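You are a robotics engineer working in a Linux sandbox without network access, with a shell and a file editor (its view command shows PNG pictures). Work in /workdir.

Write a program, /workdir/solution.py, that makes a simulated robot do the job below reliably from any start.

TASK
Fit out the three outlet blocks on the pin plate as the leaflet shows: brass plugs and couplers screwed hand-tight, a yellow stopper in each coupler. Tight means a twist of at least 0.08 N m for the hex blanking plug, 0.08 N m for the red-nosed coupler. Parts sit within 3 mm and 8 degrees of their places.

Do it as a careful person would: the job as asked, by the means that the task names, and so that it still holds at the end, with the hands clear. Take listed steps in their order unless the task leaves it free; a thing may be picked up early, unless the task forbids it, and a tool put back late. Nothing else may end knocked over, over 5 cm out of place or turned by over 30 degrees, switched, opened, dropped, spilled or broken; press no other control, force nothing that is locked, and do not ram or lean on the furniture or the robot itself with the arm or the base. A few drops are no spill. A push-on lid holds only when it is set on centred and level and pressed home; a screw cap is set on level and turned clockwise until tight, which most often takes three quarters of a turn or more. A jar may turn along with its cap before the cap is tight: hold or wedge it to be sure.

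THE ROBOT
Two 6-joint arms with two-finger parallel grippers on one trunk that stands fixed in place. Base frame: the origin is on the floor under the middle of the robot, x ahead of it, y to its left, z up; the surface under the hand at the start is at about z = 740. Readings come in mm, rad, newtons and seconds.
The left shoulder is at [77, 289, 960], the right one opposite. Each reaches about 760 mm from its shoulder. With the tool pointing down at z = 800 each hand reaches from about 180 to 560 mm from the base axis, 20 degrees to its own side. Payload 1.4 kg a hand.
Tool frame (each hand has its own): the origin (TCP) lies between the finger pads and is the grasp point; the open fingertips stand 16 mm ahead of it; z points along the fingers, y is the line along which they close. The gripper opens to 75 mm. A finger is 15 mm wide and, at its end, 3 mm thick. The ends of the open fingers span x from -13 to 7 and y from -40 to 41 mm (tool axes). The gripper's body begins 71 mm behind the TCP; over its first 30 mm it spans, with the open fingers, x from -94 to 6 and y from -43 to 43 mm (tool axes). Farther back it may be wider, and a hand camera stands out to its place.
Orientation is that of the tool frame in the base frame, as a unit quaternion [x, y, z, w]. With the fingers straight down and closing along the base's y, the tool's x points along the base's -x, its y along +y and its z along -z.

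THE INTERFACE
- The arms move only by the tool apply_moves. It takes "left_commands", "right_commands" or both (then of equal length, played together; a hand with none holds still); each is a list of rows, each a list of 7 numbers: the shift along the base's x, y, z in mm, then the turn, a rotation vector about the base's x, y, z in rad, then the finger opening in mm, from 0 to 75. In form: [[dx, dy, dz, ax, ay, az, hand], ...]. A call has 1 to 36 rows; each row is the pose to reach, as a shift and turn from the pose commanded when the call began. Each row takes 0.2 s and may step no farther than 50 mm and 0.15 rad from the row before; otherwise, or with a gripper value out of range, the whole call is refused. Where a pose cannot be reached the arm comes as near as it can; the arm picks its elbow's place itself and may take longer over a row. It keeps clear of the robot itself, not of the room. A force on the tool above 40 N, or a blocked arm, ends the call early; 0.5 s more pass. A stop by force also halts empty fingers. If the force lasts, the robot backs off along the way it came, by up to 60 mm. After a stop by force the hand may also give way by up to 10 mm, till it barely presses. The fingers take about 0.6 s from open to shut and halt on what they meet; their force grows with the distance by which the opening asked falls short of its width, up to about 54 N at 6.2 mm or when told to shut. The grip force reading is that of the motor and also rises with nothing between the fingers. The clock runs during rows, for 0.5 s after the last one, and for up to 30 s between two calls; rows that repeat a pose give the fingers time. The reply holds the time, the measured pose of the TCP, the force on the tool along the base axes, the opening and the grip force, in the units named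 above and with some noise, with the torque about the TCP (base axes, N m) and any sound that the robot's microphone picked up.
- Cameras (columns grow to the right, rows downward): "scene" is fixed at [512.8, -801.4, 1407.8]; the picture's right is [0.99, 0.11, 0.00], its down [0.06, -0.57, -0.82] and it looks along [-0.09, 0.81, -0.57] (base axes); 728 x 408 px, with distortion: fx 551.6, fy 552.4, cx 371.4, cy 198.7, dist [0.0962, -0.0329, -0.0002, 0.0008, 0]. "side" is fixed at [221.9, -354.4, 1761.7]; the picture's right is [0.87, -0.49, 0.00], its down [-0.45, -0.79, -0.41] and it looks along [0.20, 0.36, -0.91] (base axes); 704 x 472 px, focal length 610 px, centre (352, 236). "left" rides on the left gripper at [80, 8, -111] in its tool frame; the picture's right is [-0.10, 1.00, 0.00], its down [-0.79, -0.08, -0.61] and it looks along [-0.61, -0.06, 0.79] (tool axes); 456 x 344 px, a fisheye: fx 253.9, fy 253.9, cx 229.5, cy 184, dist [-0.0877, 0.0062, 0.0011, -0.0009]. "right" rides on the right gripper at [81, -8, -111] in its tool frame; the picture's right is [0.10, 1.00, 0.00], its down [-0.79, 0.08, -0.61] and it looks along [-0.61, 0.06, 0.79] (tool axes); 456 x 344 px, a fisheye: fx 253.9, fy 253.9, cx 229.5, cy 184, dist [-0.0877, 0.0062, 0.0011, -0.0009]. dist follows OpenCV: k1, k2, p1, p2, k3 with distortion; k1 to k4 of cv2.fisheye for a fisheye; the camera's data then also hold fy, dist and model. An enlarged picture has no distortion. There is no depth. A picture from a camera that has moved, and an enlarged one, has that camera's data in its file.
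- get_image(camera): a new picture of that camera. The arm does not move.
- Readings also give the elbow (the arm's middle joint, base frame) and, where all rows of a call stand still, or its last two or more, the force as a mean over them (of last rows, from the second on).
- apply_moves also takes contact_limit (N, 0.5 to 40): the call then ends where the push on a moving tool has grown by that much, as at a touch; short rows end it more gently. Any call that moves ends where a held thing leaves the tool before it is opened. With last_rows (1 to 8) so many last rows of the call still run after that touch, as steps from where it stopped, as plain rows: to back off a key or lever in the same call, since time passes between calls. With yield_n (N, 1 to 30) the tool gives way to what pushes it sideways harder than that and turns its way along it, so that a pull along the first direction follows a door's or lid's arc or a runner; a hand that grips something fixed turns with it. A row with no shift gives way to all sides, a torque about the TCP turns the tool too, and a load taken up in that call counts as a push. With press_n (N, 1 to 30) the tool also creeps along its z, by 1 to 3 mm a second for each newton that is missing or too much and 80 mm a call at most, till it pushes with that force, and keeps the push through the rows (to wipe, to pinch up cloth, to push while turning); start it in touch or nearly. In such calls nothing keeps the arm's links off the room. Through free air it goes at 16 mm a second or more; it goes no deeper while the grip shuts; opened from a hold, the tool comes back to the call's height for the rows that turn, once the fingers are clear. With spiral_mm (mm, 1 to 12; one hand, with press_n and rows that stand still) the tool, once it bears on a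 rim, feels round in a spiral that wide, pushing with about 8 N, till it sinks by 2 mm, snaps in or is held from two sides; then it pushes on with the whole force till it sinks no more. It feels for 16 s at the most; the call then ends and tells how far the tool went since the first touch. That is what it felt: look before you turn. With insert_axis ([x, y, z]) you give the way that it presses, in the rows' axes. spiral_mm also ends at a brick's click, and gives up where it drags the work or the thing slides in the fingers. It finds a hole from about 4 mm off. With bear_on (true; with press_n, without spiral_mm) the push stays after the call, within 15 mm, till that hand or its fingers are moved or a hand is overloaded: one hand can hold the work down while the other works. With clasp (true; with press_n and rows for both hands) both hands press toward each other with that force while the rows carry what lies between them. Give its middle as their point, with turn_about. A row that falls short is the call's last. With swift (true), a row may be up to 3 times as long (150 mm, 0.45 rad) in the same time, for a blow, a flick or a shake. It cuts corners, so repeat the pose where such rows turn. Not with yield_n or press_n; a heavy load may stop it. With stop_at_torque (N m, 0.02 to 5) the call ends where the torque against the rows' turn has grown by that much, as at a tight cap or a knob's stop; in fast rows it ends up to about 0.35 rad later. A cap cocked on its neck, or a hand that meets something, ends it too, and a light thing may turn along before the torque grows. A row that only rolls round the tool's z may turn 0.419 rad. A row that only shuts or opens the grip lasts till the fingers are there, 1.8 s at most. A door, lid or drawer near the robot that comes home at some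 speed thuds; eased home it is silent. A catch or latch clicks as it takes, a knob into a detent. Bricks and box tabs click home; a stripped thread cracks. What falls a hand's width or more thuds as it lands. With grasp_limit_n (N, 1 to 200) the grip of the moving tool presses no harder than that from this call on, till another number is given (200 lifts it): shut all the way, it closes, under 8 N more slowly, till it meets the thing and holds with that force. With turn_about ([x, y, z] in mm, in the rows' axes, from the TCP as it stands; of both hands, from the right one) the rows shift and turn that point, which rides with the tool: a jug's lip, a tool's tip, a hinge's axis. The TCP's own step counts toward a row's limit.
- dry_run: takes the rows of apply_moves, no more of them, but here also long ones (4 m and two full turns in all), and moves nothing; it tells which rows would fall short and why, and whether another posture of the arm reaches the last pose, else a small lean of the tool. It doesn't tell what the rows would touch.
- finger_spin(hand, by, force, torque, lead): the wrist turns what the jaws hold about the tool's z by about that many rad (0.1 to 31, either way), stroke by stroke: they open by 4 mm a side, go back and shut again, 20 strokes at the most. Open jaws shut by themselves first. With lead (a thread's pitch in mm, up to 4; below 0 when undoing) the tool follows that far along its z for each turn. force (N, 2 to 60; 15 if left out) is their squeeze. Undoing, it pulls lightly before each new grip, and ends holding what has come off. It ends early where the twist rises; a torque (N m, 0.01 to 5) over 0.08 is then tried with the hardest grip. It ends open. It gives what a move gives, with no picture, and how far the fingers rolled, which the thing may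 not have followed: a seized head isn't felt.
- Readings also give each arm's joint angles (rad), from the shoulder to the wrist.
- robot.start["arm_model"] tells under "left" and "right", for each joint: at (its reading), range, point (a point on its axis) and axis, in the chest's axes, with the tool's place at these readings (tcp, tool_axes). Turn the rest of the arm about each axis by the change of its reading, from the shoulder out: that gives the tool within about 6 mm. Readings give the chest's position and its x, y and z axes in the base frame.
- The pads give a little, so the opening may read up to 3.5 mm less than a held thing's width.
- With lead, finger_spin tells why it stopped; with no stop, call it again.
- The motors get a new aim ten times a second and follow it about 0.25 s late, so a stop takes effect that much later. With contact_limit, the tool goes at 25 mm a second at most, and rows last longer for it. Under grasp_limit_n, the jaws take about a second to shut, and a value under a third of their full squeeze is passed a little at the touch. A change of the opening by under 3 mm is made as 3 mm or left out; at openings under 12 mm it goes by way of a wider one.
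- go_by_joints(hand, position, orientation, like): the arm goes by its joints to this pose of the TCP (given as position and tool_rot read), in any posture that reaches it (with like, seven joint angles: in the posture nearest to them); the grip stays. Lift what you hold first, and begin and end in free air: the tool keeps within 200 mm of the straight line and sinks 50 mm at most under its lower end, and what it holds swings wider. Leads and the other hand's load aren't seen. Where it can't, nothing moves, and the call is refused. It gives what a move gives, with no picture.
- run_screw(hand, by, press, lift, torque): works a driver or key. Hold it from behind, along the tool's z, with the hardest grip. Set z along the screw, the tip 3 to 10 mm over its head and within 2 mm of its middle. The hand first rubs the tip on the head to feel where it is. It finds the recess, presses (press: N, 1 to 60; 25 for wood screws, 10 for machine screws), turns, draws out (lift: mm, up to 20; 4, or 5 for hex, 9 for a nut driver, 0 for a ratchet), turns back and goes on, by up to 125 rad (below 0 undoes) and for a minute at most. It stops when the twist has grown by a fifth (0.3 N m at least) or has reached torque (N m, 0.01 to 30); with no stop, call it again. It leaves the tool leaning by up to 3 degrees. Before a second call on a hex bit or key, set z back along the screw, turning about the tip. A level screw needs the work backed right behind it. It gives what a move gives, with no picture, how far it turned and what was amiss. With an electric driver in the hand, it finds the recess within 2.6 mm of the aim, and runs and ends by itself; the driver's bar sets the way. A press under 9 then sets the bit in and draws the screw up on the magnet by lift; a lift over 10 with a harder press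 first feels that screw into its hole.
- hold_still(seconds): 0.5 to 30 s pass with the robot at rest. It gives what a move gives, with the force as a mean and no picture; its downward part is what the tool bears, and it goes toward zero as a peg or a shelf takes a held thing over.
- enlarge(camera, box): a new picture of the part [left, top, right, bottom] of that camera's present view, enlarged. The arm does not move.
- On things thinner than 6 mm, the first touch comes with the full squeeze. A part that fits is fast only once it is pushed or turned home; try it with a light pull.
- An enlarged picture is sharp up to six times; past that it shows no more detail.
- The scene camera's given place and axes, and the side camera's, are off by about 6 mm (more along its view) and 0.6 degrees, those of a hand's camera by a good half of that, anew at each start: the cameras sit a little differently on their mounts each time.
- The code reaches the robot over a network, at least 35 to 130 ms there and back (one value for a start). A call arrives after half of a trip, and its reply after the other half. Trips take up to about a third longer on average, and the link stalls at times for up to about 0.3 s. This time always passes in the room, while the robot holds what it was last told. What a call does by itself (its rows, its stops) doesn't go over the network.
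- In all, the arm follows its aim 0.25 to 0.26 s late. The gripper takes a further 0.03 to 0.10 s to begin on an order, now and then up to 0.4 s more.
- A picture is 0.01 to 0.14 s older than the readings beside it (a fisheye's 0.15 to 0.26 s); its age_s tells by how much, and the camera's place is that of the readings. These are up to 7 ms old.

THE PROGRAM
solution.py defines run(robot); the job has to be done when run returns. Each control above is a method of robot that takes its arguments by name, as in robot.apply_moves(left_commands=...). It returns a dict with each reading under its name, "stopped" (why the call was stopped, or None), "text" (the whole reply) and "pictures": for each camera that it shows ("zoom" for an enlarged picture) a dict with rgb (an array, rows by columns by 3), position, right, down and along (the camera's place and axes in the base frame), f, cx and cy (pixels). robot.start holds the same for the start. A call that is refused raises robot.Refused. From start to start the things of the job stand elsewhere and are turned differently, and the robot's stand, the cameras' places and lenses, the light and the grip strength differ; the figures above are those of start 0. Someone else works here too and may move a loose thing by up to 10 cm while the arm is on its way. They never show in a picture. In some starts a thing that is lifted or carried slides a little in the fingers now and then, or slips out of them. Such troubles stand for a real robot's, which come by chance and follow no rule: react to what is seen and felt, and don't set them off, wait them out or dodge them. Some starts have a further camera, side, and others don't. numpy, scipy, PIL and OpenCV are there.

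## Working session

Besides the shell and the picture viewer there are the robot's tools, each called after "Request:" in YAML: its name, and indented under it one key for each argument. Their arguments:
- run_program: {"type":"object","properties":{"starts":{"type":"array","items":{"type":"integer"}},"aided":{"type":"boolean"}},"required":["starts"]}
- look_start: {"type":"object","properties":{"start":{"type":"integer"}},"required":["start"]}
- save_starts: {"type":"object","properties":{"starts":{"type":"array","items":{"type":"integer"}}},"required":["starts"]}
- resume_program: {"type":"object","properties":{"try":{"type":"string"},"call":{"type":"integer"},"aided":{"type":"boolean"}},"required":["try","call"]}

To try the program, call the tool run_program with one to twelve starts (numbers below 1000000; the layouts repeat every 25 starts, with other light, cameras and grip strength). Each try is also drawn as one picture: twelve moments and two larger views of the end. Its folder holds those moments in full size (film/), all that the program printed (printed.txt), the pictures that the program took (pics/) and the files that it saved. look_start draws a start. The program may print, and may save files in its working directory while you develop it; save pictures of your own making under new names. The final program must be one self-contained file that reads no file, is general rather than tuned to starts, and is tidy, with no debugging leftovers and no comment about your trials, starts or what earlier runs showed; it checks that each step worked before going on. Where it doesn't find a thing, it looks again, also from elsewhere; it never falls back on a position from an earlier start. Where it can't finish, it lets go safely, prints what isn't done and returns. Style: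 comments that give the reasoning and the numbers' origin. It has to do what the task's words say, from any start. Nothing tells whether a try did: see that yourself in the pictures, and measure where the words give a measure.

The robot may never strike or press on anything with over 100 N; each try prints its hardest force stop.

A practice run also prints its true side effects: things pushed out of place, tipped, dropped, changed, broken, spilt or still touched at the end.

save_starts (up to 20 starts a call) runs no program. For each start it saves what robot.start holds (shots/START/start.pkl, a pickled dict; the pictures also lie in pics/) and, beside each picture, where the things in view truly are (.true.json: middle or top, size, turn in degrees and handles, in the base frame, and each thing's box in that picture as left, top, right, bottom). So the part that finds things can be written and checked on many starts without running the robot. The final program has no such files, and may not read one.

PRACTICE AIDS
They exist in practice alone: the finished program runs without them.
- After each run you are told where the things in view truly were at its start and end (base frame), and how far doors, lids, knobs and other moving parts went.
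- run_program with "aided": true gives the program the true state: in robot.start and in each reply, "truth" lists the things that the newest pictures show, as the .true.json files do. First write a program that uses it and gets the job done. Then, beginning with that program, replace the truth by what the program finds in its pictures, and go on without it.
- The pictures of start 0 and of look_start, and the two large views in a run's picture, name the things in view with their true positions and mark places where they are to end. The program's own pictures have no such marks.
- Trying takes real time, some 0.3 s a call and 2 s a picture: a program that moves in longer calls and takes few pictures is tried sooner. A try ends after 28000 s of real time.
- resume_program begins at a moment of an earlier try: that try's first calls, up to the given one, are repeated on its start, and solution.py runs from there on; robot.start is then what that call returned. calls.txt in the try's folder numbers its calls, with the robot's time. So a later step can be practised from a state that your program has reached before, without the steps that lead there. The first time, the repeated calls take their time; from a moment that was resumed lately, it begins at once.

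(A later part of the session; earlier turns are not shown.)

```bash
cd /workdir && ls -la . dev dev/src runs && wc -l dev/src/*.py dev/*.py && cat dev/src/10_geometry.py
```

```text
.:
total 60
drwxr-xr-x  7 agent agent  4096 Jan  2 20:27 .
drwxr-xr-x 22 root  root   4096 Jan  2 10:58 ..
drwxr-xr-x  3 agent agent  4096 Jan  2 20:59 dev
drwxr-xr-x  2 agent agent  4096 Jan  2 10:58 pics
drwxr-xr-x  9 agent agent  4096 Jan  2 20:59 runs
drwxr-xr-x 27 agent agent  4096 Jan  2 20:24 shots
-rw-r--r--  1 agent agent 31850 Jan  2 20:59 solution.py
drwxr-xr-x  3 agent agent  4096 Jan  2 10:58 start0

dev:
total 128
drwxr-xr-x 3 agent agent  4096 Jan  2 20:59 .
drwxr-xr-x 7 agent agent  4096 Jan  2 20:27 ..
-rw-r--r-- 1 agent agent   836 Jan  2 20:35 a1.py
-rw-r--r-- 1 agent agent  1293 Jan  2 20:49 a10.py
-rw-r--r-- 1 agent agent  1125 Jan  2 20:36 a2.py
-rw-r--r-- 1 agent agent  1584 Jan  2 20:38 a3.py
-rw-r--r-- 1 agent agent  1564 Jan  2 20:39 a4.py
-rw-r--r-- 1 agent agent  3135 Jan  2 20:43 a5.py
-rw-r--r-- 1 agent agent  1292 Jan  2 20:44 a6.py
-rw-r--r-- 1 agent agent  1748 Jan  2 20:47 a7.py
-rw-r--r-- 1 agent agent  3133 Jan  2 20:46 a8.py
-rw-r--r-- 1 agent agent  2474 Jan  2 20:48 a9.py
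-rw-r--r-- 1 agent agent 28283 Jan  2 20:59 all.py
-rw-r--r-- 1 agent agent   236 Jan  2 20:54 build.py
-rw-r--r-- 1 agent agent  3239 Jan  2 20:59 e1.py
-rw-r--r-- 1 agent agent   324 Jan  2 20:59 hooks.py
-rw-r--r-- 1 agent agent  2596 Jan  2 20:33 k.py
-rw-r--r-- 1 agent agent  1317 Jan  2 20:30 kin0.py
-rw-r--r-- 1 agent agent  1282 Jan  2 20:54 lib.py
-rw-r--r-- 1 agent agent  1242 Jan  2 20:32 m0.py
-rw-r--r-- 1 agent agent   407 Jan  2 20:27 mont.py
drwxr-xr-x 2 agent agent  4096 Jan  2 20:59 src
-rw-r--r-- 1 agent agent   512 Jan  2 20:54 t1.py
-rw-r--r-- 1 agent agent   747 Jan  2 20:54 t2.py
-rw-r--r-- 1 agent agent   592 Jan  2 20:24 tab.py
-rw-r--r-- 1 agent agent  4009 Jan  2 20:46 v0.py

dev/src:
total 44
drwxr-xr-x 2 agent agent  4096 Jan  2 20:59 .
drwxr-xr-x 3 agent agent  4096 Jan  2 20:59 ..
-rw-r--r-- 1 agent agent  4769 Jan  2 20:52 10_geometry.py
-rw-r--r-- 1 agent agent  9270 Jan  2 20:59 20_pictures.py
-rw-r--r-- 1 agent agent  3746 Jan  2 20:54 30_bench.py
-rw-r--r-- 1 agent agent 10498 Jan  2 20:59 40_arm.py

runs:
total 36
drwxr-xr-x 9 agent agent 4096 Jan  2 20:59 .
drwxr-xr-x 7 agent agent 4096 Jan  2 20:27 ..
drwxr-xr-x 3 agent agent 4096 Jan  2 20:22 002_start1
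drwxr-xr-x 4 agent agent 4096 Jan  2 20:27 004_start0
drwxr-xr-x 4 agent agent 4096 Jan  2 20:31 005_start0
drwxr-xr-x 4 agent agent 4096 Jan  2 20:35 006_start0
drwxr-xr-x 4 agent agent 4096 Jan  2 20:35 006_start8
drwxr-xr-x 4 agent agent 4096 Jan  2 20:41 007_start0
drwxr-xr-x 4 agent agent 4096 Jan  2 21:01 008_start0
  135 dev/src/10_geometry.py
  178 dev/src/20_pictures.py
   68 dev/src/30_bench.py
  212 dev/src/40_arm.py
   20 dev/a1.py
   20 dev/a10.py
   18 dev/a2.py
   33 dev/a3.py
   31 dev/a4.py
   62 dev/a5.py
   26 dev/a6.py
   31 dev/a7.py
   60 dev/a8.py
   46 dev/a9.py
  593 dev/all.py
    6 dev/build.py
   51 dev/e1.py
    7 dev/hooks.py
   56 dev/k.py
   32 dev/kin0.py
   23 dev/lib.py
   19 dev/m0.py
    9 dev/mont.py
   11 dev/t1.py
   13 dev/t2.py
   12 dev/tab.py
   79 dev/v0.py
 1851 total
import cv2
import numpy as np
from scipy.spatial.transform import Rotation

# ---------------------------------------------------------------- geometry
# Lengths are in mm and angles in rad. Poses are 4x4 matrices; functions that take them also take stacks of them.

DEG = np.pi / 180
X, Y, Z = np.eye(3)


def unit(v):
    return v / (np.linalg.norm(v, axis=-1, keepdims=True) + 1e-12)


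def rot(vector):
    vector = np.asarray(vector, float)
    return cv2.Rodrigues(vector)[0] if vector.ndim == 1 else Rotation.from_rotvec(vector).as_matrix()


def rotvec(R):
    return Rotation.from_matrix(R).as_rotvec()


def pose(R=np.eye(3), p=(0, 0, 0)):
    R, p = np.asarray(R, float), np.asarray(p, float)
    T = np.zeros(np.broadcast_shapes(R.shape[:-2], p.shape[:-1]) + (4, 4))
    T[..., :3, :3], T[..., :3, 3], T[..., 3, 3] = R, p, 1
    return T


def inv(T):
    R = np.swapaxes(T[..., :3, :3], -1, -2)
    return pose(R, -(R @ T[..., :3, 3:])[..., 0])


def apply(T, points):
    return np.asarray(points, float) @ np.swapaxes(T[..., :3, :3], -1, -2) + (T[..., None, :3, 3] if T.ndim > 2 else T[:3, 3])


def shifted(T, by):
    return pose(p=by) @ T


def turned(T, vector, about):
    """T turned by a rotation vector about a point."""
    R = rot(vector)
    return pose(R, about - R @ about) @ T


def step(x):
    """The small motion x = (shift, rotation vector) as a pose."""
    return pose(rot(x[3:]), x[:3])


def gap(A, B):
    """The x for which A @ step(x) = B."""
    D = inv(A) @ B
    return np.r_[D[:3, 3], rotvec(D[:3, :3])]


def blend(A, B, share):
    return A @ step(gap(A, B) * share)


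def wrap(angle, period=2 * np.pi):
    return (angle + period / 2) % period - period / 2


def heading(v):
    return np.arctan2(v[..., 1], v[..., 0])


def tool_turn(yaw, lean=0.0, cant=0.0):
    """Fingers down, pointing towards `yaw` by `lean` (the camera's side sinks), then canted about the tool's x."""
    yaw, lean, cant = (np.asarray(a, float)[..., None] for a in np.broadcast_arrays(yaw, lean, cant))
    return rot(yaw * Z) @ rot(-lean * Y) @ rot(cant * X) @ np.diag([-1.0, 1, -1])


def slopes(function, x, steps):
    """The value of a vector function and its Jacobian by differences."""
    value = function(x)
    return value, np.array([(function(x + d) - value) / d.sum() for d in np.diag(steps)]).T


class Trouble(Exception):
    """A step did not work."""


# ---------------------------------------------------------------- kinematics
# Link lengths as robot.start["arm_model"] gives them. The joint that the readings list third is fixed and left out.
# The elbow's lower limit is raised from the model's: at 0.24 rad the arm is straight.

SIDE = {"left": 1, "right": -1}
UPPER_ARM, FOREARM, FOREARM_KINK, WRIST_LINK = 264.0, np.hypot(60, 245), np.arctan2(60, 245), 74.0
WRIST_IN_TOOL = np.array([-44.0, 0, -166.3])
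JOINT_LOW = np.array([-2.58, -1.53, 0.42, -1.53, 0.04, -2.05])
JOINT_HIGH = np.array([3.01, 2.05, 3.05, 1.53, 3.10, 2.05])


def shoulder(side):
    return np.array([60.0, 300 * side, 960])


def forward(side, q):
    """The tool's pose at the joint angles q."""
    pitch = np.cumsum(q[1:4])
    angles, lengths = pitch - [0, FOREARM_KINK, 0], np.array([UPPER_ARM, FOREARM, WRIST_LINK])
    swing = rot(-side * q[0] * Z)
    R = swing @ rot(pitch[2] * Y) @ rot(side * (np.pi / 2 - q[4]) * X) @ rot(-side * q[5] * Z)
    wrist = shoulder(side) + swing @ [20 + lengths @ np.sin(angles), 0, lengths @ np.cos(angles)]
    return pose(R, wrist - R @ WRIST_IN_TOOL)


def inverse(side, T):
    """Joint angles for tool poses, elbow up. Beyond reach, the elbow comes out under its limit."""
    x, z = T[..., :3, 0], T[..., :3, 2]
    wrist = T[..., :3, 3] + T[..., :3, :3] @ WRIST_IN_TOOL - shoulder(side)
    swing = heading(wrist)
    out = np.stack([np.cos(swing), np.sin(swing), 0 * swing], -1)
    pitch = np.arctan2((z * out).sum(-1), z[..., 2]) % (2 * np.pi)
    sideways = np.arccos(np.clip(-side * (z * np.cross(Z, out)).sum(-1), -1, 1))
    unrolled = out * np.cos(pitch)[..., None] - Z * np.sin(pitch)[..., None]
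    roll = -side * np.arctan2((x * np.cross(z, unrolled)).sum(-1), (x * unrolled).sum(-1))
    r = np.hypot(wrist[..., 0], wrist[..., 1]) - 20 - WRIST_LINK * np.sin(pitch)
    h = wrist[..., 2] - WRIST_LINK * np.cos(pitch)
    bend = np.arccos(np.clip((r * r + h * h - UPPER_ARM ** 2 - FOREARM ** 2) / (2 * UPPER_ARM * FOREARM), -1, 1))
    lift = np.arctan2(r, h) - np.arctan2(FOREARM * np.sin(bend), UPPER_ARM + FOREARM * np.cos(bend))
    elbow = bend + FOREARM_KINK
    return np.stack([-side * swing, lift, elbow, pitch - lift - elbow, sideways, roll], -1)


def joint_room(q):
    """How far the nearest joint is from its limit."""
    return np.minimum(q - JOINT_LOW, JOINT_HIGH - q).min(-1)
```

```bash
cd /workdir && cat dev/src/20_pictures.py dev/src/30_bench.py
```

```text
# ---------------------------------------------------------------- pictures and edge fitting
# Colours are handled as logarithms: the step between two materials is then the same under any exposure or cast.

def shade(rgb):
    return np.log(np.asarray(rgb, np.float32) + 8)


class Picture:
    """One picture of a hand camera, with the camera's pose `eye` in the frame in which things are sought."""

    RIM = 0.89  # the fisheye's image circle, in focal lengths

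    def __init__(self, data, eye):
        self.rgb = np.ascontiguousarray(data["rgb"], np.uint8)
        self.size = np.array(self.rgb.shape[1::-1])
        self.focal = np.array([data["f"], data.get("fy", data["f"])], float)
        self.centre = np.array([data["cx"], data["cy"]]) - 0.5  # given from a pixel's corner, used from its middle
        self.warp = np.r_[data["dist"][3::-1], 1] if data.get("model") == "fisheye" else None
        self.eye = eye
        self.shades = shade(cv2.GaussianBlur(self.rgb.astype(np.float32), (0, 0), 0.6))
        self.clear = np.ones(self.rgb.shape[:2], np.uint8)
        self.clear[[0, 1, -2, -1]] = self.clear[:, [0, 1, -2, -1]] = 0
        if self.warp is not None:
            v, u = np.indices(self.clear.shape)
            self.clear[np.hypot(u - self.centre[0], v - self.centre[1]) > self.RIM * self.focal[0]] = 0

    def pixels(self, points):
        """Where points, given in the camera's frame, show."""
        if self.warp is None:
            return points[..., :2] / np.maximum(points[..., 2:], 1e-2) * self.focal + self.centre
        aside = np.hypot(points[..., 0], points[..., 1]) + 1e-9
        angle = np.minimum(np.arctan2(aside, points[..., 2]), 1.5)
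        return points[..., :2] * (angle * np.polyval(self.warp, angle ** 2) / aside)[..., None] * self.focal + self.centre

    def project(self, points):
        return self.pixels((points - self.eye[:3, 3]) @ self.eye[:3, :3])

    def rays(self, pixels):
        flat = (np.asarray(pixels, float) - self.centre) / self.focal
        if self.warp is not None:
            angle = bent = np.linalg.norm(flat, axis=-1, keepdims=True) + 1e-9
            for _ in range(8):
                angle = bent / np.polyval(self.warp, angle ** 2)
            flat = flat * np.tan(angle) / bent
        return unit(np.concatenate([flat, np.ones_like(flat[..., :1])], -1)) @ self.eye[:3, :3].T

    def at_height(self, pixels, z):
        rays = self.rays(pixels)
        return self.eye[:3, 3] + rays * (z - self.eye[2, 3]) / np.minimum(rays[..., 2:], -1e-3)

    def scale(self, point):
        """Pixels per mm at a point."""
        return self.focal[0] / np.linalg.norm(point - self.eye[:3, 3])

    def hide(self, points):
        """Leaves out what the convex body with these points (camera's frame) covers."""
        outline = cv2.convexHull(np.clip(self.pixels(points[points[:, 2] > 5]), -3000, 3000).astype(np.int32))
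        cv2.fillConvexPoly(self.clear, outline, 0)

    def sees(self, pixels):
        return sample(self.clear, pixels, cv2.INTER_NEAREST, cv2.BORDER_CONSTANT) > 0


def sample(image, pixels, method=cv2.INTER_LINEAR, border=cv2.BORDER_REPLICATE):
    flat = np.clip(pixels, -1e4, 1e4).astype(np.float32).reshape(-1, 2)
    padded = np.concatenate([flat, np.zeros((1024 - len(flat) % 1024, 2), np.float32)]).reshape(-1, 1024, 2)
    values = cv2.remap(image, padded, None, method, borderMode=border)
    return values.reshape(-1, *image.shape[2:])[:len(flat)].reshape(pixels.shape[:-1] + image.shape[2:])


# A model's edges are rows of: a point, the edge's direction, a direction that points outwards, and the step in
# shade from inside to outside. A step of zero stands for any step, as round a shiny thing.

def edges(points, along, outwards, colour_step=(0, 0, 0)):
    return np.concatenate(np.broadcast_arrays(np.atleast_2d(points), along, outwards, colour_step), -1).astype(float)


def line_edges(a, b, outwards, spacing, colour_step=(0, 0, 0)):
    a, b = np.asarray(a, float), np.asarray(b, float)
    count = max(2, int(np.linalg.norm(b - a) / spacing))
    return edges(a + (b - a) * (np.arange(count)[:, None] + 0.5) / count, unit(b - a), outwards, colour_step)


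def ring(angles):
    return np.stack([np.cos(angles), np.sin(angles), 0 * angles], -1)


def circle_edges(centre, radius, count, colour_step=(0, 0, 0)):
    outwards = ring(np.arange(count) * 2 * np.pi / count)
    return edges(centre + radius * outwards, np.cross(Z, outwards), outwards, colour_step)


def moved_edges(T, rows):
    R = T[:3, :3].T
    return np.c_[apply(T, rows[:, :3]), rows[:, 3:6] @ R, rows[:, 6:9] @ R, rows[:, 9:]]


def across(picture, rows):
    """The pixels of edges given in the camera's frame, and their outward normals in the picture."""
    pixels = picture.pixels(rows[..., :3])
    along = picture.pixels(rows[..., :3] + 0.1 * rows[..., 3:6]) - pixels
    outwards = picture.pixels(rows[..., :3] + 0.1 * rows[..., 6:9]) - pixels
    normals = unit(along[..., ::-1] * [1, -1])
    return pixels, normals * np.where((normals * outwards).sum(-1, keepdims=True) < 0, -1, 1)


# Shadows change brightness alone, so it counts for a quarter of a change in hue.
HUE = np.eye(3, dtype=np.float32) - 0.25
SHINY_STEP = 0.10  # the weakest step round a metal part that is well above the grain of wood and camera


def find_edges(picture, pixels, normals, colour_steps, reach):
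    """Seeks each edge up to `reach` pixels along its normal. Gives which were found and how far off."""
    offsets = np.arange(-reach - 2, reach + 2.1, 0.5)
    lines = pixels[:, None] + offsets[:, None] * normals[:, None]
    shades = sample(picture.shades, lines)
    change = shades[:, 6:] - shades[:, :-6]
    wanted = colour_steps @ HUE
    size = np.linalg.norm(wanted, axis=1, keepdims=True)
    alike = ((change @ HUE) * unit(wanted)[:, None]).sum(2)
    coloured = np.minimum(alike / (size + 1e-6), 1.5) * (alike > 0.7 * np.linalg.norm(change @ HUE, axis=2))
    shiny = np.sqrt(np.linalg.norm(change, axis=2) / SHINY_STEP) * 0.22
    strength = np.where(size > 0, coloured, shiny) * picture.sees(lines[:, 3:-3])
    best = (strength * (1 - 0.3 * (offsets[3:-3] / reach) ** 2)).argmax(1)
    row = np.arange(len(best))
    found = (strength[row, best] > 0.22) & (best > 1) & (best < strength.shape[1] - 2)
    # The fine place is the centre of the slope in plain intensity; in the logarithm it lies to the dark side.
    near = np.clip(best[:, None] + np.arange(-1, 8), 0, len(offsets) - 1)
    values = np.exp(shades[row[:, None], near])
    rise = values[:, -2:].mean(1) - values[:, :2].mean(1)
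    weights = np.maximum((np.diff(values, axis=1) * rise[:, None]).sum(2), 0) ** 2 + 1e-9
    return found, ((offsets[near[:, :-1]] + 0.25) * weights).sum(1) / weights.sum(1)


class Fit:
    """Lays a model's edges on the pictures.

    `outline(eye)` gives the edges that show from a point in the model's frame. The model starts at the pose `guess`;
    the columns of `freedom` are the motions (see `step`) open to it, each of one standard deviation. `reaches` are
    the search widths in pixels, from coarse to fine. The result is `pose`, its `spread` (a covariance), and the `count`
    and `share` of the edges in view that lie on one in the picture.
    """

    def __init__(self, pictures, outline, guess, freedom, reaches, noise=0.5):
        u = np.zeros(freedom.shape[1])
        for reach in reaches:
            self.pose = guess @ step(freedom @ u)
            matches, in_view = [], 0
            for picture in pictures:
                seen_from = inv(picture.eye) @ self.pose
                rows = outline(inv(seen_from)[:3, 3])
                pixels, normals = across(picture, moved_edges(seen_from, rows))
                visible = picture.sees(pixels) & (apply(seen_from, rows[:, :3])[:, 2] > 20)
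                rows, pixels, normals = rows[visible], pixels[visible], normals[visible]
                found, offsets = find_edges(picture, pixels, normals, rows[:, 9:], reach)
                matches.append((picture, inv(picture.eye) @ guess, rows[found, :3],
                                (pixels + offsets[:, None] * normals)[found], normals[found]))
                in_view += len(rows)

            def misses(u):
                motion = step(freedom @ u)
                return np.concatenate([((picture.pixels(apply(T @ motion, points)) - targets) * normals).sum(1)
                                       for picture, T, points, targets, normals in matches])

            miss, J = slopes(misses, u, np.full(len(u), 1e-3))
            sigma, change = max(noise, (reach - 1.5) / 3), np.zeros(len(u))
            for width in (2 * sigma, 1.4 * sigma, sigma, sigma, sigma, sigma):
                weights = 1 / (1 + ((miss + J @ change) / width) ** 2) ** 2 / width ** 2
                information = J.T @ (J * weights[:, None]) + np.eye(len(u))
                change = -np.linalg.solve(information, J.T @ (weights * miss) + u)
            u, miss = u + change, miss + J @ change
        self.pose = guess @ step(freedom @ u)
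        self.spread = freedom @ np.linalg.solve(information, freedom.T)
        self.surprise = np.linalg.norm(u)
        self.count = int((np.abs(miss) < 2 * noise).sum())
        self.share = self.count / max(in_view, 1)


# ---------------------------------------------------------------- the bench
# All work is done in the board's frame: the origin is under the middle of the green board, x points from the plate's
# yellow stripe across the plate, z is the height over the floor. The sizes were measured in enlarged pictures.

TABLE_TOP, BOARD_TOP, RACK_TOP, PLATE_TOP = 740.0, 752.0, 758.0, 764.0
BOARD = (-150, 150, -330, 330)  # x from, x to, y from, y to
RACK = (-115, 115, -310, -150)
PLATE = (-13.3, 96.7, -135, 135)
STRIPE = (-11.1, -2.1, -130, 130)
RACK_HOLES = [(np.array([x, y, RACK_TOP]), radius) for x, radius in ((-85, 6.3), (0, 8.75), (85, 8.5))
              for y in (-175, -230, -285)]
SEATS = [pose(p=(49.9, y, PLATE_TOP)) for y in (-85, 0, 85)]  # where the blocks go: between the two pins of a pair

GREEN, WOOD, PALE_WOOD, SLATE, YELLOW, METAL, HOLLOW = shade(
    [[135, 148, 118], [205, 155, 90], [225, 185, 125], [72, 78, 84], [235, 195, 50], [200, 195, 185], [45, 42, 38]])


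def slab_edges(extent, low, high, eye, spacing, colour_step, rounding=(0, 0)):
    """A slab's outline: the lower edge of the sides that face the eye, else the upper. Rounding draws them in."""
    x0, x1, y0, y1 = extent
    corners = np.array([[x0, y0, 0], [x1, y0, 0], [x1, y1, 0], [x0, y1, 0]], float)
    rows = []
    for a, b in zip(corners, np.roll(corners, -1, 0)):
        outwards = np.cross(unit(b - a), Z)
        z, inset = (low, rounding[0]) if (eye - a) @ outwards > 0 else (high, rounding[1])
        side = line_edges(a + z * Z, b + z * Z, outwards, spacing, colour_step)
        normal = unit(np.cross(b - a, eye - side[0, :3]))
        side[:, :3] -= inset * normal * np.sign(normal @ outwards)
        rows.append(side)
    return np.concatenate(rows)


def bench_edges(eye):
    rows = [slab_edges(BOARD, TABLE_TOP, BOARD_TOP, eye, 8, WOOD - GREEN),
            slab_edges(RACK, BOARD_TOP, RACK_TOP, eye, 6, GREEN - PALE_WOOD, (0.5, -0.2)),
            slab_edges(PLATE, BOARD_TOP, PLATE_TOP, eye, 5, GREEN - SLATE, (1.2, 0.45)),
            slab_edges(STRIPE, PLATE_TOP + 0.2, PLATE_TOP + 0.2, eye, 4, SLATE - YELLOW)]
    for centre, radius in RACK_HOLES:
        # Only the near rim of a hole borders on the green below it; the far one borders on its wall.
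        rim = circle_edges(centre, radius, 14, PALE_WOOD - GREEN + 0.5)
        rows.append(rim[rim[:, 6:9] @ unit(eye - centre) > 0])
    return np.concatenate(rows)


def yellowness(shades):
    return np.minimum(shades[..., 0], shades[..., 1]) - shades[..., 2]


def board_guesses(picture):
    """Poses of the board, in the picture's frame, that put its stripe on a long yellow streak with slate beside it."""
    blur = cv2.GaussianBlur(picture.shades, (0, 0), 6)
    streaks = (yellowness(picture.shades) > yellowness(blur) + 0.25) & (picture.clear > 0)
    count, labels, stats, _ = cv2.connectedComponentsWithStats(streaks.astype(np.uint8))
    for label in 1 + np.argsort(-stats[1:, cv2.CC_STAT_AREA])[:4]:
        points = picture.at_height(np.argwhere(labels == label)[:, ::-1], PLATE_TOP)
        middle = points.mean(0)
        along = np.linalg.svd(points - middle, full_matrices=False)[2][0]
        length = np.ptp(points @ along)
        if not 80 < length < 340:
            continue
        middle = middle + along * (np.max((points - middle) @ along) - length / 2)
        inwards = min((np.cross(along, Z), np.cross(Z, along)),
                      key=lambda way: np.median(sample(picture.shades, picture.project(points + 25 * way))))
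        spare = max(0, STRIPE[3] - length / 2)
        for slide in np.unique([-spare, 0, spare]):
            yield pose(rot(heading(inwards) * Z), (middle + slide * along) * [1, 1, 0]) @ pose(p=-np.mean(STRIPE[:2]) * X)
```

```bash
cd /workdir && cat dev/src/40_arm.py dev/hooks.py dev/build.py dev/lib.py dev/e1.py
```

```text
# ---------------------------------------------------------------- an arm

OPEN = 75.0
# A finger's sections from tip to root: z, x from, x to, thickness (tool axes).
FINGER = np.array([[16, -8, 3, 3], [-5, -30, 6, 9], [-45, -70, 7, 32], [-71, -94, 7, 32]], float)
BODY = np.array([[x, y, z] for x in (-94, 7) for y in (-45, 45) for z in (-60, -101)], float)


def finger_points(opening, side, grow=0.0):
    return np.array([[x, side * (opening / 2 + y), z + grow] for z, x0, x1, thick in FINGER
                     for x in (x0 - grow, x1 + grow) for y in (-grow, thick + grow)])


def with_midpoints(points):
    """A convex body's corners and points between them, since a fisheye bends its edges."""
    return ((points[:, None] + points[None]) / 2).reshape(-1, 3)


class Arm:
    """Moves one arm in the board's frame.

    The readings are the motors'. A Kalman filter, fed by the hand camera's pictures of the bench, keeps what
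    separates them from the truth: an offset per joint, the place of the arm's foot, and a rest that belongs to
    the present posture and fades as the arm moves on.
    """

    DOUBT = np.r_[np.array([2, 3, 4, 4, 3, 3]) * DEG, 30, 30, 20, 0.7 * DEG, 0.7 * DEG, 3 * DEG]
    REST = np.r_[1.0, 1.0, 0.7, 0.25 * DEG, 0.25 * DEG, 0.2 * DEG]
    # Friction leaves each joint this far behind its aim.
    FRICTION = np.array([0.12, 0.55, 0.40, 0.32, 0.38, 0.42]) * DEG

    def __init__(self, robot, hand):
        self.robot, self.hand, self.side = robot, hand, SIDE[hand]
        self.q = None
        self.read(robot.start)
        lens = robot.start["pictures"][hand]
        axes = Rotation.from_matrix(np.c_[lens["right"], lens["down"], lens["along"]]).as_matrix()
        self.mount = inv(forward(self.side, self.q)) @ pose(axes, lens["position"])
        self.wide = Picture(lens, np.eye(4))
        self.foot = np.eye(4)
        self.errors = np.zeros(18)
        self.doubt = np.diag(np.r_[self.DOUBT, self.REST] ** 2)
        self.aim, self.grip = self.q.copy(), OPEN
        self.sag, self.way = np.zeros(6), np.zeros(6)

    # ---- where it is

    def read(self, reply):
        last = self.q
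        turn = Rotation.from_quat(reply[self.hand + "_tool_rot"]).as_matrix()
        self.q = inverse(self.side, pose(turn, reply[self.hand + "_position"]))
        self.opening = reply[self.hand + "_grip_width"]
        self.force = np.array(reply.get(self.hand + "_mean force", reply[self.hand + "_ft_force"]))
        self.torque = np.array(reply[self.hand + "_ft_torque"])
        if last is not None:
            kept = np.exp(-np.abs(self.q - last).sum() / 0.8 - 0.03)
            fade = np.r_[np.ones(12), np.full(6, kept)]
            self.errors *= fade
            self.doubt = self.doubt * np.outer(fade, fade) + np.diag(np.r_[np.zeros(12), (1 - kept ** 2) * self.REST ** 2])
        return reply

    def mounting(self, errors):
        pivot = pose(p=shoulder(self.side))
        return self.foot @ pivot @ step(errors[6:12]) @ inv(pivot)

    def tool_at(self, q, errors=None):
        errors = self.errors if errors is None else errors
        return self.mounting(errors) @ forward(self.side, q + errors[:6]) @ step(errors[12:])

    @property
    def tool(self):
        return self.tool_at(self.q)

    def joints_for(self, T):
        return inverse(self.side, inv(self.mounting(self.errors)) @ T @ inv(step(self.errors[12:]))) - self.errors[:6]

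    # ---- looking

    def picture(self, box=None):
        if box is None:
            data = self.robot.get_image(camera=self.hand)["pictures"][self.hand]
        else:
            data = self.robot.enlarge(camera=self.hand, box=box)["pictures"]["zoom"]
        return Picture(data, self.tool @ self.mount)

    def masked(self, picture):
        for body in (BODY, finger_points(self.opening, 1, 2), finger_points(self.opening, -1, 2)):
            picture.hide(apply(inv(self.mount), with_midpoints(body)))
        return picture

    def enlarged(self, point, radius):
        """An enlarged picture of a ball round a point, or None if that is out of view."""
        self.wide.eye = self.tool @ self.mount
        centre = self.wide.project(point)
        half = max(radius * self.wide.scale(point), 38)  # a smaller box would be enlarged beyond sharpness
        if not self.wide.sees(centre):
            return None
        box = np.r_[np.maximum(centre - half, 0), np.minimum(centre + half, self.wide.size)]
        return self.picture(box.round().astype(int).tolist())

    def locate(self, pictures, outline=bench_edges):
        """Corrects the tool's pose, and the pictures' with it, by the bench's edges in them."""
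        eye = self.tool @ self.mount
        J = slopes(lambda errors: gap(eye, self.tool_at(self.q, errors) @ self.mount), self.errors, np.full(18, 1e-4))[1]
        prior = J @ self.doubt @ J.T
        # The bench is fitted in the expected camera's frame, so its motion there is the camera's, reversed.
        for picture in pictures:
            picture.eye = np.eye(4)
        pixels = 3 * np.sqrt(np.trace(prior[:3, :3]) + 200 ** 2 * np.trace(prior[3:, 3:])) * pictures[0].focal[0] / 200
        reaches = [reach for reach in (30, 18, 10) if reach < 1.3 * pixels] + [6, 4, 3]
        fit = Fit(pictures, lambda point: moved_edges(inv(eye), outline(apply(eye, point))), np.eye(4),
                  np.linalg.cholesky(prior), reaches)
        good = fit.count >= 40 and fit.share > 0.4
        if good:
            gain = self.doubt @ J.T @ np.linalg.inv(prior)
            self.errors = self.errors + gain @ gap(fit.pose, np.eye(4))
            self.doubt = self.doubt - gain @ (prior - fit.spread) @ gain.T + np.diag(np.r_[np.zeros(12), self.REST / 6] ** 2)
        for picture in pictures:
            picture.eye = self.tool @ self.mount
        self.fit = fit
        return good

    def look(self):
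        picture = self.masked(self.picture())
        return picture if self.locate([picture]) else None

    def find_board(self):
        picture = self.masked(self.picture())
        # A camera that is 6 degrees off still looks at the board, so the doubt is a turn about it as well as a shift.
        fits = []
        for board in list(board_guesses(picture)):
            eye = inv(board) @ self.tool @ self.mount
            view = Picture.__new__(Picture)
            view.__dict__.update(picture.__dict__, eye=np.eye(4))
            fit = Fit([view], lambda point: moved_edges(inv(eye), bench_edges(apply(eye, point))), np.eye(4),
                      np.diag(np.r_[20, 20, 20, np.full(3, 4 * DEG)]), (30, 24, 18, 12, 8, 5, 3, 3))
            fits.append((fit.count, fit.share, eye @ inv(fit.pose)))
        if not fits:
            return False
        count, share, eye = max(fits, key=lambda fit: fit[0])
        if count < 120 or share < 0.5:
            return False
        # First the foot is set so that the tool is roughly right; the filter then shares out what is left.
        tool, read = eye @ inv(self.mount), forward(self.side, self.q)
        turn = rot(heading((tool[:3, :3] @ read[:3, :3].T)[:, 0]) * Z)
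        self.foot = pose(turn, (tool[:3, 3] - turn @ read[:3, 3]) * [1, 1, 0])
        for _ in range(4):
            now = self.tool
            J = slopes(lambda errors: gap(now, self.tool_at(self.q, errors)), self.errors, np.full(18, 1e-4))[1]
            gain = self.doubt @ J.T @ np.linalg.inv(J @ self.doubt @ J.T)
            self.errors = gain @ (gap(now, tool) + J @ self.errors)
        self.doubt = self.doubt - 0.995 * gain @ J @ self.doubt
        return self.locate([picture])

    # ---- moving

    def send(self, aims, **options):
        """Plays joint aims as rows. Gives whether the call ran to its end."""
        start = forward(self.side, self.aim)
        rows = []
        for aim in aims:
            T = forward(self.side, aim)
            rows.append([*(T[:3, 3] - start[:3, 3]), *rotvec(T[:3, :3] @ start[:3, :3].T), self.grip])
        self.reply = self.read(self.robot.apply_moves(**{self.hand + "_commands": np.round(rows, 4).tolist()}, **options))
        self.aim = np.array(aims[-1])
        return self.reply["stopped"] is None

    def follow(self, path, rest=2, **options):
        """Runs through joint angles, each joint led by what friction and load keep it behind."""
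        aims, last = [], self.q
        for q in path:
            self.way = np.where(np.abs(q - last) > 0.02 * DEG, np.sign(q - last), self.way)
            aims.append(q + self.sag + self.way * self.FRICTION)
            last = q
        aims += aims[-1:] * rest
        for first in range(0, len(aims), 36):
            if not self.send(aims[first:first + 36], **options):
                return False
        return True

    def paced(self, path_at, speed):
        """Samples a path of joint angles over 0..1 into rows, easing in and out. Speed is in mm a row."""
        poses = [forward(self.side, path_at(share)) for share in np.linspace(0, 1, 9)]
        gaps = np.array([gap(a, b) for a, b in zip(poses, poses[1:])])
        length = 8 * np.maximum(np.linalg.norm(gaps[:, :3], axis=1), 330 * np.linalg.norm(gaps[:, 3:], axis=1)).max()
        count = int(np.ceil(1.3 * length / speed)) + 1
        t = np.arange(1, count + 1) / count
        return [path_at(share) for share in t - 0.3 * np.sin(2 * np.pi * t) / (2 * np.pi)]

    def swing(self, q, speed=40):
        start = self.q
        return self.follow(self.paced(lambda share: start + share * (q - start), speed))

    def line(self, T, speed=15, **options):
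        start = self.tool
        return self.follow(self.paced(lambda share: self.joints_for(blend(start, T, share)), speed), **options)

    def settle(self, T, within=0.5, tries=6):
        """Trims the joints' aims till the tool reads within `within` mm of T, and a third as many degrees."""
        for _ in range(tries):
            off = gap(self.tool, T)
            if np.linalg.norm(off[:3]) < within and np.linalg.norm(off[3:]) < within * 0.8 * DEG:
                return True
            short = self.joints_for(T) - self.q
            way = np.where(np.abs(short) * [450, 450, 350, 240, 170, 60] > within * 0.4, np.sign(short), 0)
            # A joint that has to turn back stays put until its aim has crossed the friction on both sides.
            aim = self.aim + np.abs(way) * short + (way != 0) * (way - self.way) * 0.85 * self.FRICTION
            self.way = np.where(way != 0, way, self.way)
            self.send([aim, aim, aim])
        return False
import pickle, time
LOG = open('log.txt', 'w')
T0 = time.time()
def log(*a):
    np.set_printoptions(precision=2, suppress=True, linewidth=200)
    print(*[f'{x:.2f}' if isinstance(x, float) else x for x in a], file=LOG, flush=True)
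def keep(r): return {k: v for k, v in r.items() if k not in ('text', 'truth', 'pictures')}
import sys,glob
parts=sorted(glob.glob('/workdir/dev/src/*.py'))
s=''.join(open(p).read() for p in parts)
for extra in sys.argv[1:]: s+='\n\n'+open(extra).read()
open('/workdir/solution.py','w').write(s)
compile(s,'solution.py','exec')
import glob,pickle,json,sys
exec(compile(''.join(open(p).read() for p in sorted(glob.glob('/workdir/dev/src/*.py'))),'/workdir/dev/all.py','exec'))
open('/workdir/dev/all.py','w').write(''.join(open(p).read() for p in sorted(glob.glob('/workdir/dev/src/*.py'))))
np.set_printoptions(precision=2,suppress=True,linewidth=190)
def truth(s):
    T={}
    for f in glob.glob(f'/workdir/shots/{s}/pics/*.true.json'):
        for t in json.load(open(f))['things']: T[(t['name'],tuple(t['centre']))]=t
    return list(T.values())
def board_of(s): return np.array([t['centre'] for t in truth(s) if 'board' in t['name']][0])*[1,1,0]
class Still:
    class Refused(Exception): pass
    def __init__(s,n): s.start=pickle.load(open(f'/workdir/shots/{n}/start.pkl','rb'))
    def get_image(s,camera): return s.start
def save(name,ims,n=3):
    h=max(i.shape[0] for i in ims);w=max(i.shape[1] for i in ims)
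    M=np.zeros((h*((len(ims)+n-1)//n),w*min(n,len(ims)),3),np.uint8)
    for k,i in enumerate(ims): M[h*(k//n):h*(k//n)+i.shape[0],w*(k%n):w*(k%n)+i.shape[1]]=i
    cv2.imwrite(name,M[...,::-1])
def dots(im,uv,c=(255,0,0),r=0):
    for u in np.atleast_2d(uv):
        if np.isfinite(u).all() and np.abs(u).max()<5000: cv2.circle(im,(int(round(u[0])),int(round(u[1]))),r,c,-1)
    return im
def run(robot):
    L, R = Arm(robot, 'left'), Arm(robot, 'right')
    tr = {t['name']: t for t in robot.start['truth']}
    board = np.array(tr['outlet parts board']['centre']) * [1, 1, 0]
    L.swing(inverse(1, pose(tool_turn(0), [250, 450, 1000])))
    R.swing(inverse(-1, pose(tool_turn(0), [330, -150, 960])))
    log('board', R.find_board(), R.fit.count, R.fit.share)
    for p, a in (((-20, -120, 900), (.5, .2)), ((0, -200, 880), (-.8, .1)), ((20, -60, 860), (1.3, .3)), ((30, -60, 840), (0, .3))):
        T = pose(tool_turn(*a), p)
        R.swing(R.joints_for(T)); before = R.tool
        log('arrive', gap(T, before)[:3], np.degrees(R.aim - R.q), R.way)
        log(' look', R.look() is not None, R.fit.count, R.fit.share, gap(before, R.tool)[:3], np.degrees(gap(before, R.tool)[3:]))
    for d in [(0,0,0),(0,1,0),(0,2,0),(0,3,0),(0,2,0),(0,1,0),(0,0,0),(0,-2,0),(0,2,0),(1,2,0),(2,2,0),(1,2,0),(-1,2,0),(-1,2,2),(-1,2,0),(-1,2,-3),(5,-5,-13),(5,-5,-23),(5,-5,0)]:
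        G = shifted(T, d); out = []
        if np.linalg.norm(gap(R.tool, G)[:3]) > 4: R.line(G); out.append((R.tool - G)[:3, 3])
        for i in range(6):
            if R.settle(G, .4, 1): break
            out.append((R.tool - G)[:3, 3])
        before = R.tool; R.look()
        log(d, *[o.round(1) for o in out], '| seen', (R.tool - before)[:3, 3], np.degrees(R.aim - R.q))
    # parts, close up
    shots = []
    for name in ('hex', 'red', 'yellow'):
        for t in [t for t in robot.start['truth'] if t['name'].startswith(name)]:
            c = np.array(t['centre']) - board
            for a in ((-.3, .45), (.9, .3)):
                T = pose(tool_turn(*a), c) @ pose(p=(0, 0, -45))
                if joint_room(R.joints_for(T)) < .1 or c[0] > 150: continue
                R.swing(R.joints_for(shifted(T, (0, 0, 40)))); R.line(T); ok = R.look()
                z = R.enlarged(c, 26)
                if z is not None and ok: shots.append((t, c, z.rgb, z.focal, z.centre, z.eye))
                R.line(shifted(T, (0, 0, 40)))
    pickle.dump(shots, open('parts.pkl', 'wb'))
    # the gripper side on to the scene camera
    sc = robot.start['pictures']['scene']; G = []
    P = np.array([380, -330, 930.]); v = unit(P - sc['position'])
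    for axis in 'yx':
        if axis == 'y': y = v; x = -unit(np.cross(v, Z)); z = np.cross(x, y)
        else:
            y = unit(np.cross(Z, v)); x = -v; z = np.cross(x, y)
            if z[2] > 0: y, z = -y, -z
        T = pose(np.c_[x, y, z], P - board)
        log('side view', joint_room(R.joints_for(T)))
        if joint_room(R.joints_for(T)) < 0: continue
        R.grip = 0 if axis == 'y' else 20
        R.swing(R.joints_for(T)); R.settle(T)
        for c, half in ((apply(R.tool, [-10, 0, -60]), 62), (apply(R.tool, [-10, 0, -10]), 34)):
            d = c + board - sc['position']; u = sc['cx'] + sc['f'] * (d @ sc['right']) / (d @ sc['along']); w = sc['cy'] + sc['f'] * (d @ sc['down']) / (d @ sc['along'])
            box = np.clip([u - half * 1.5, w - half, u + half * 1.5, w + half], 0, [728, 408, 728, 408]).astype(int).tolist()
            G.append((shifted(R.tool, board), R.opening, robot.enlarge(camera='scene', box=box)['pictures']['zoom']))
    pickle.dump(G, open('grip.pkl', 'wb'))
```

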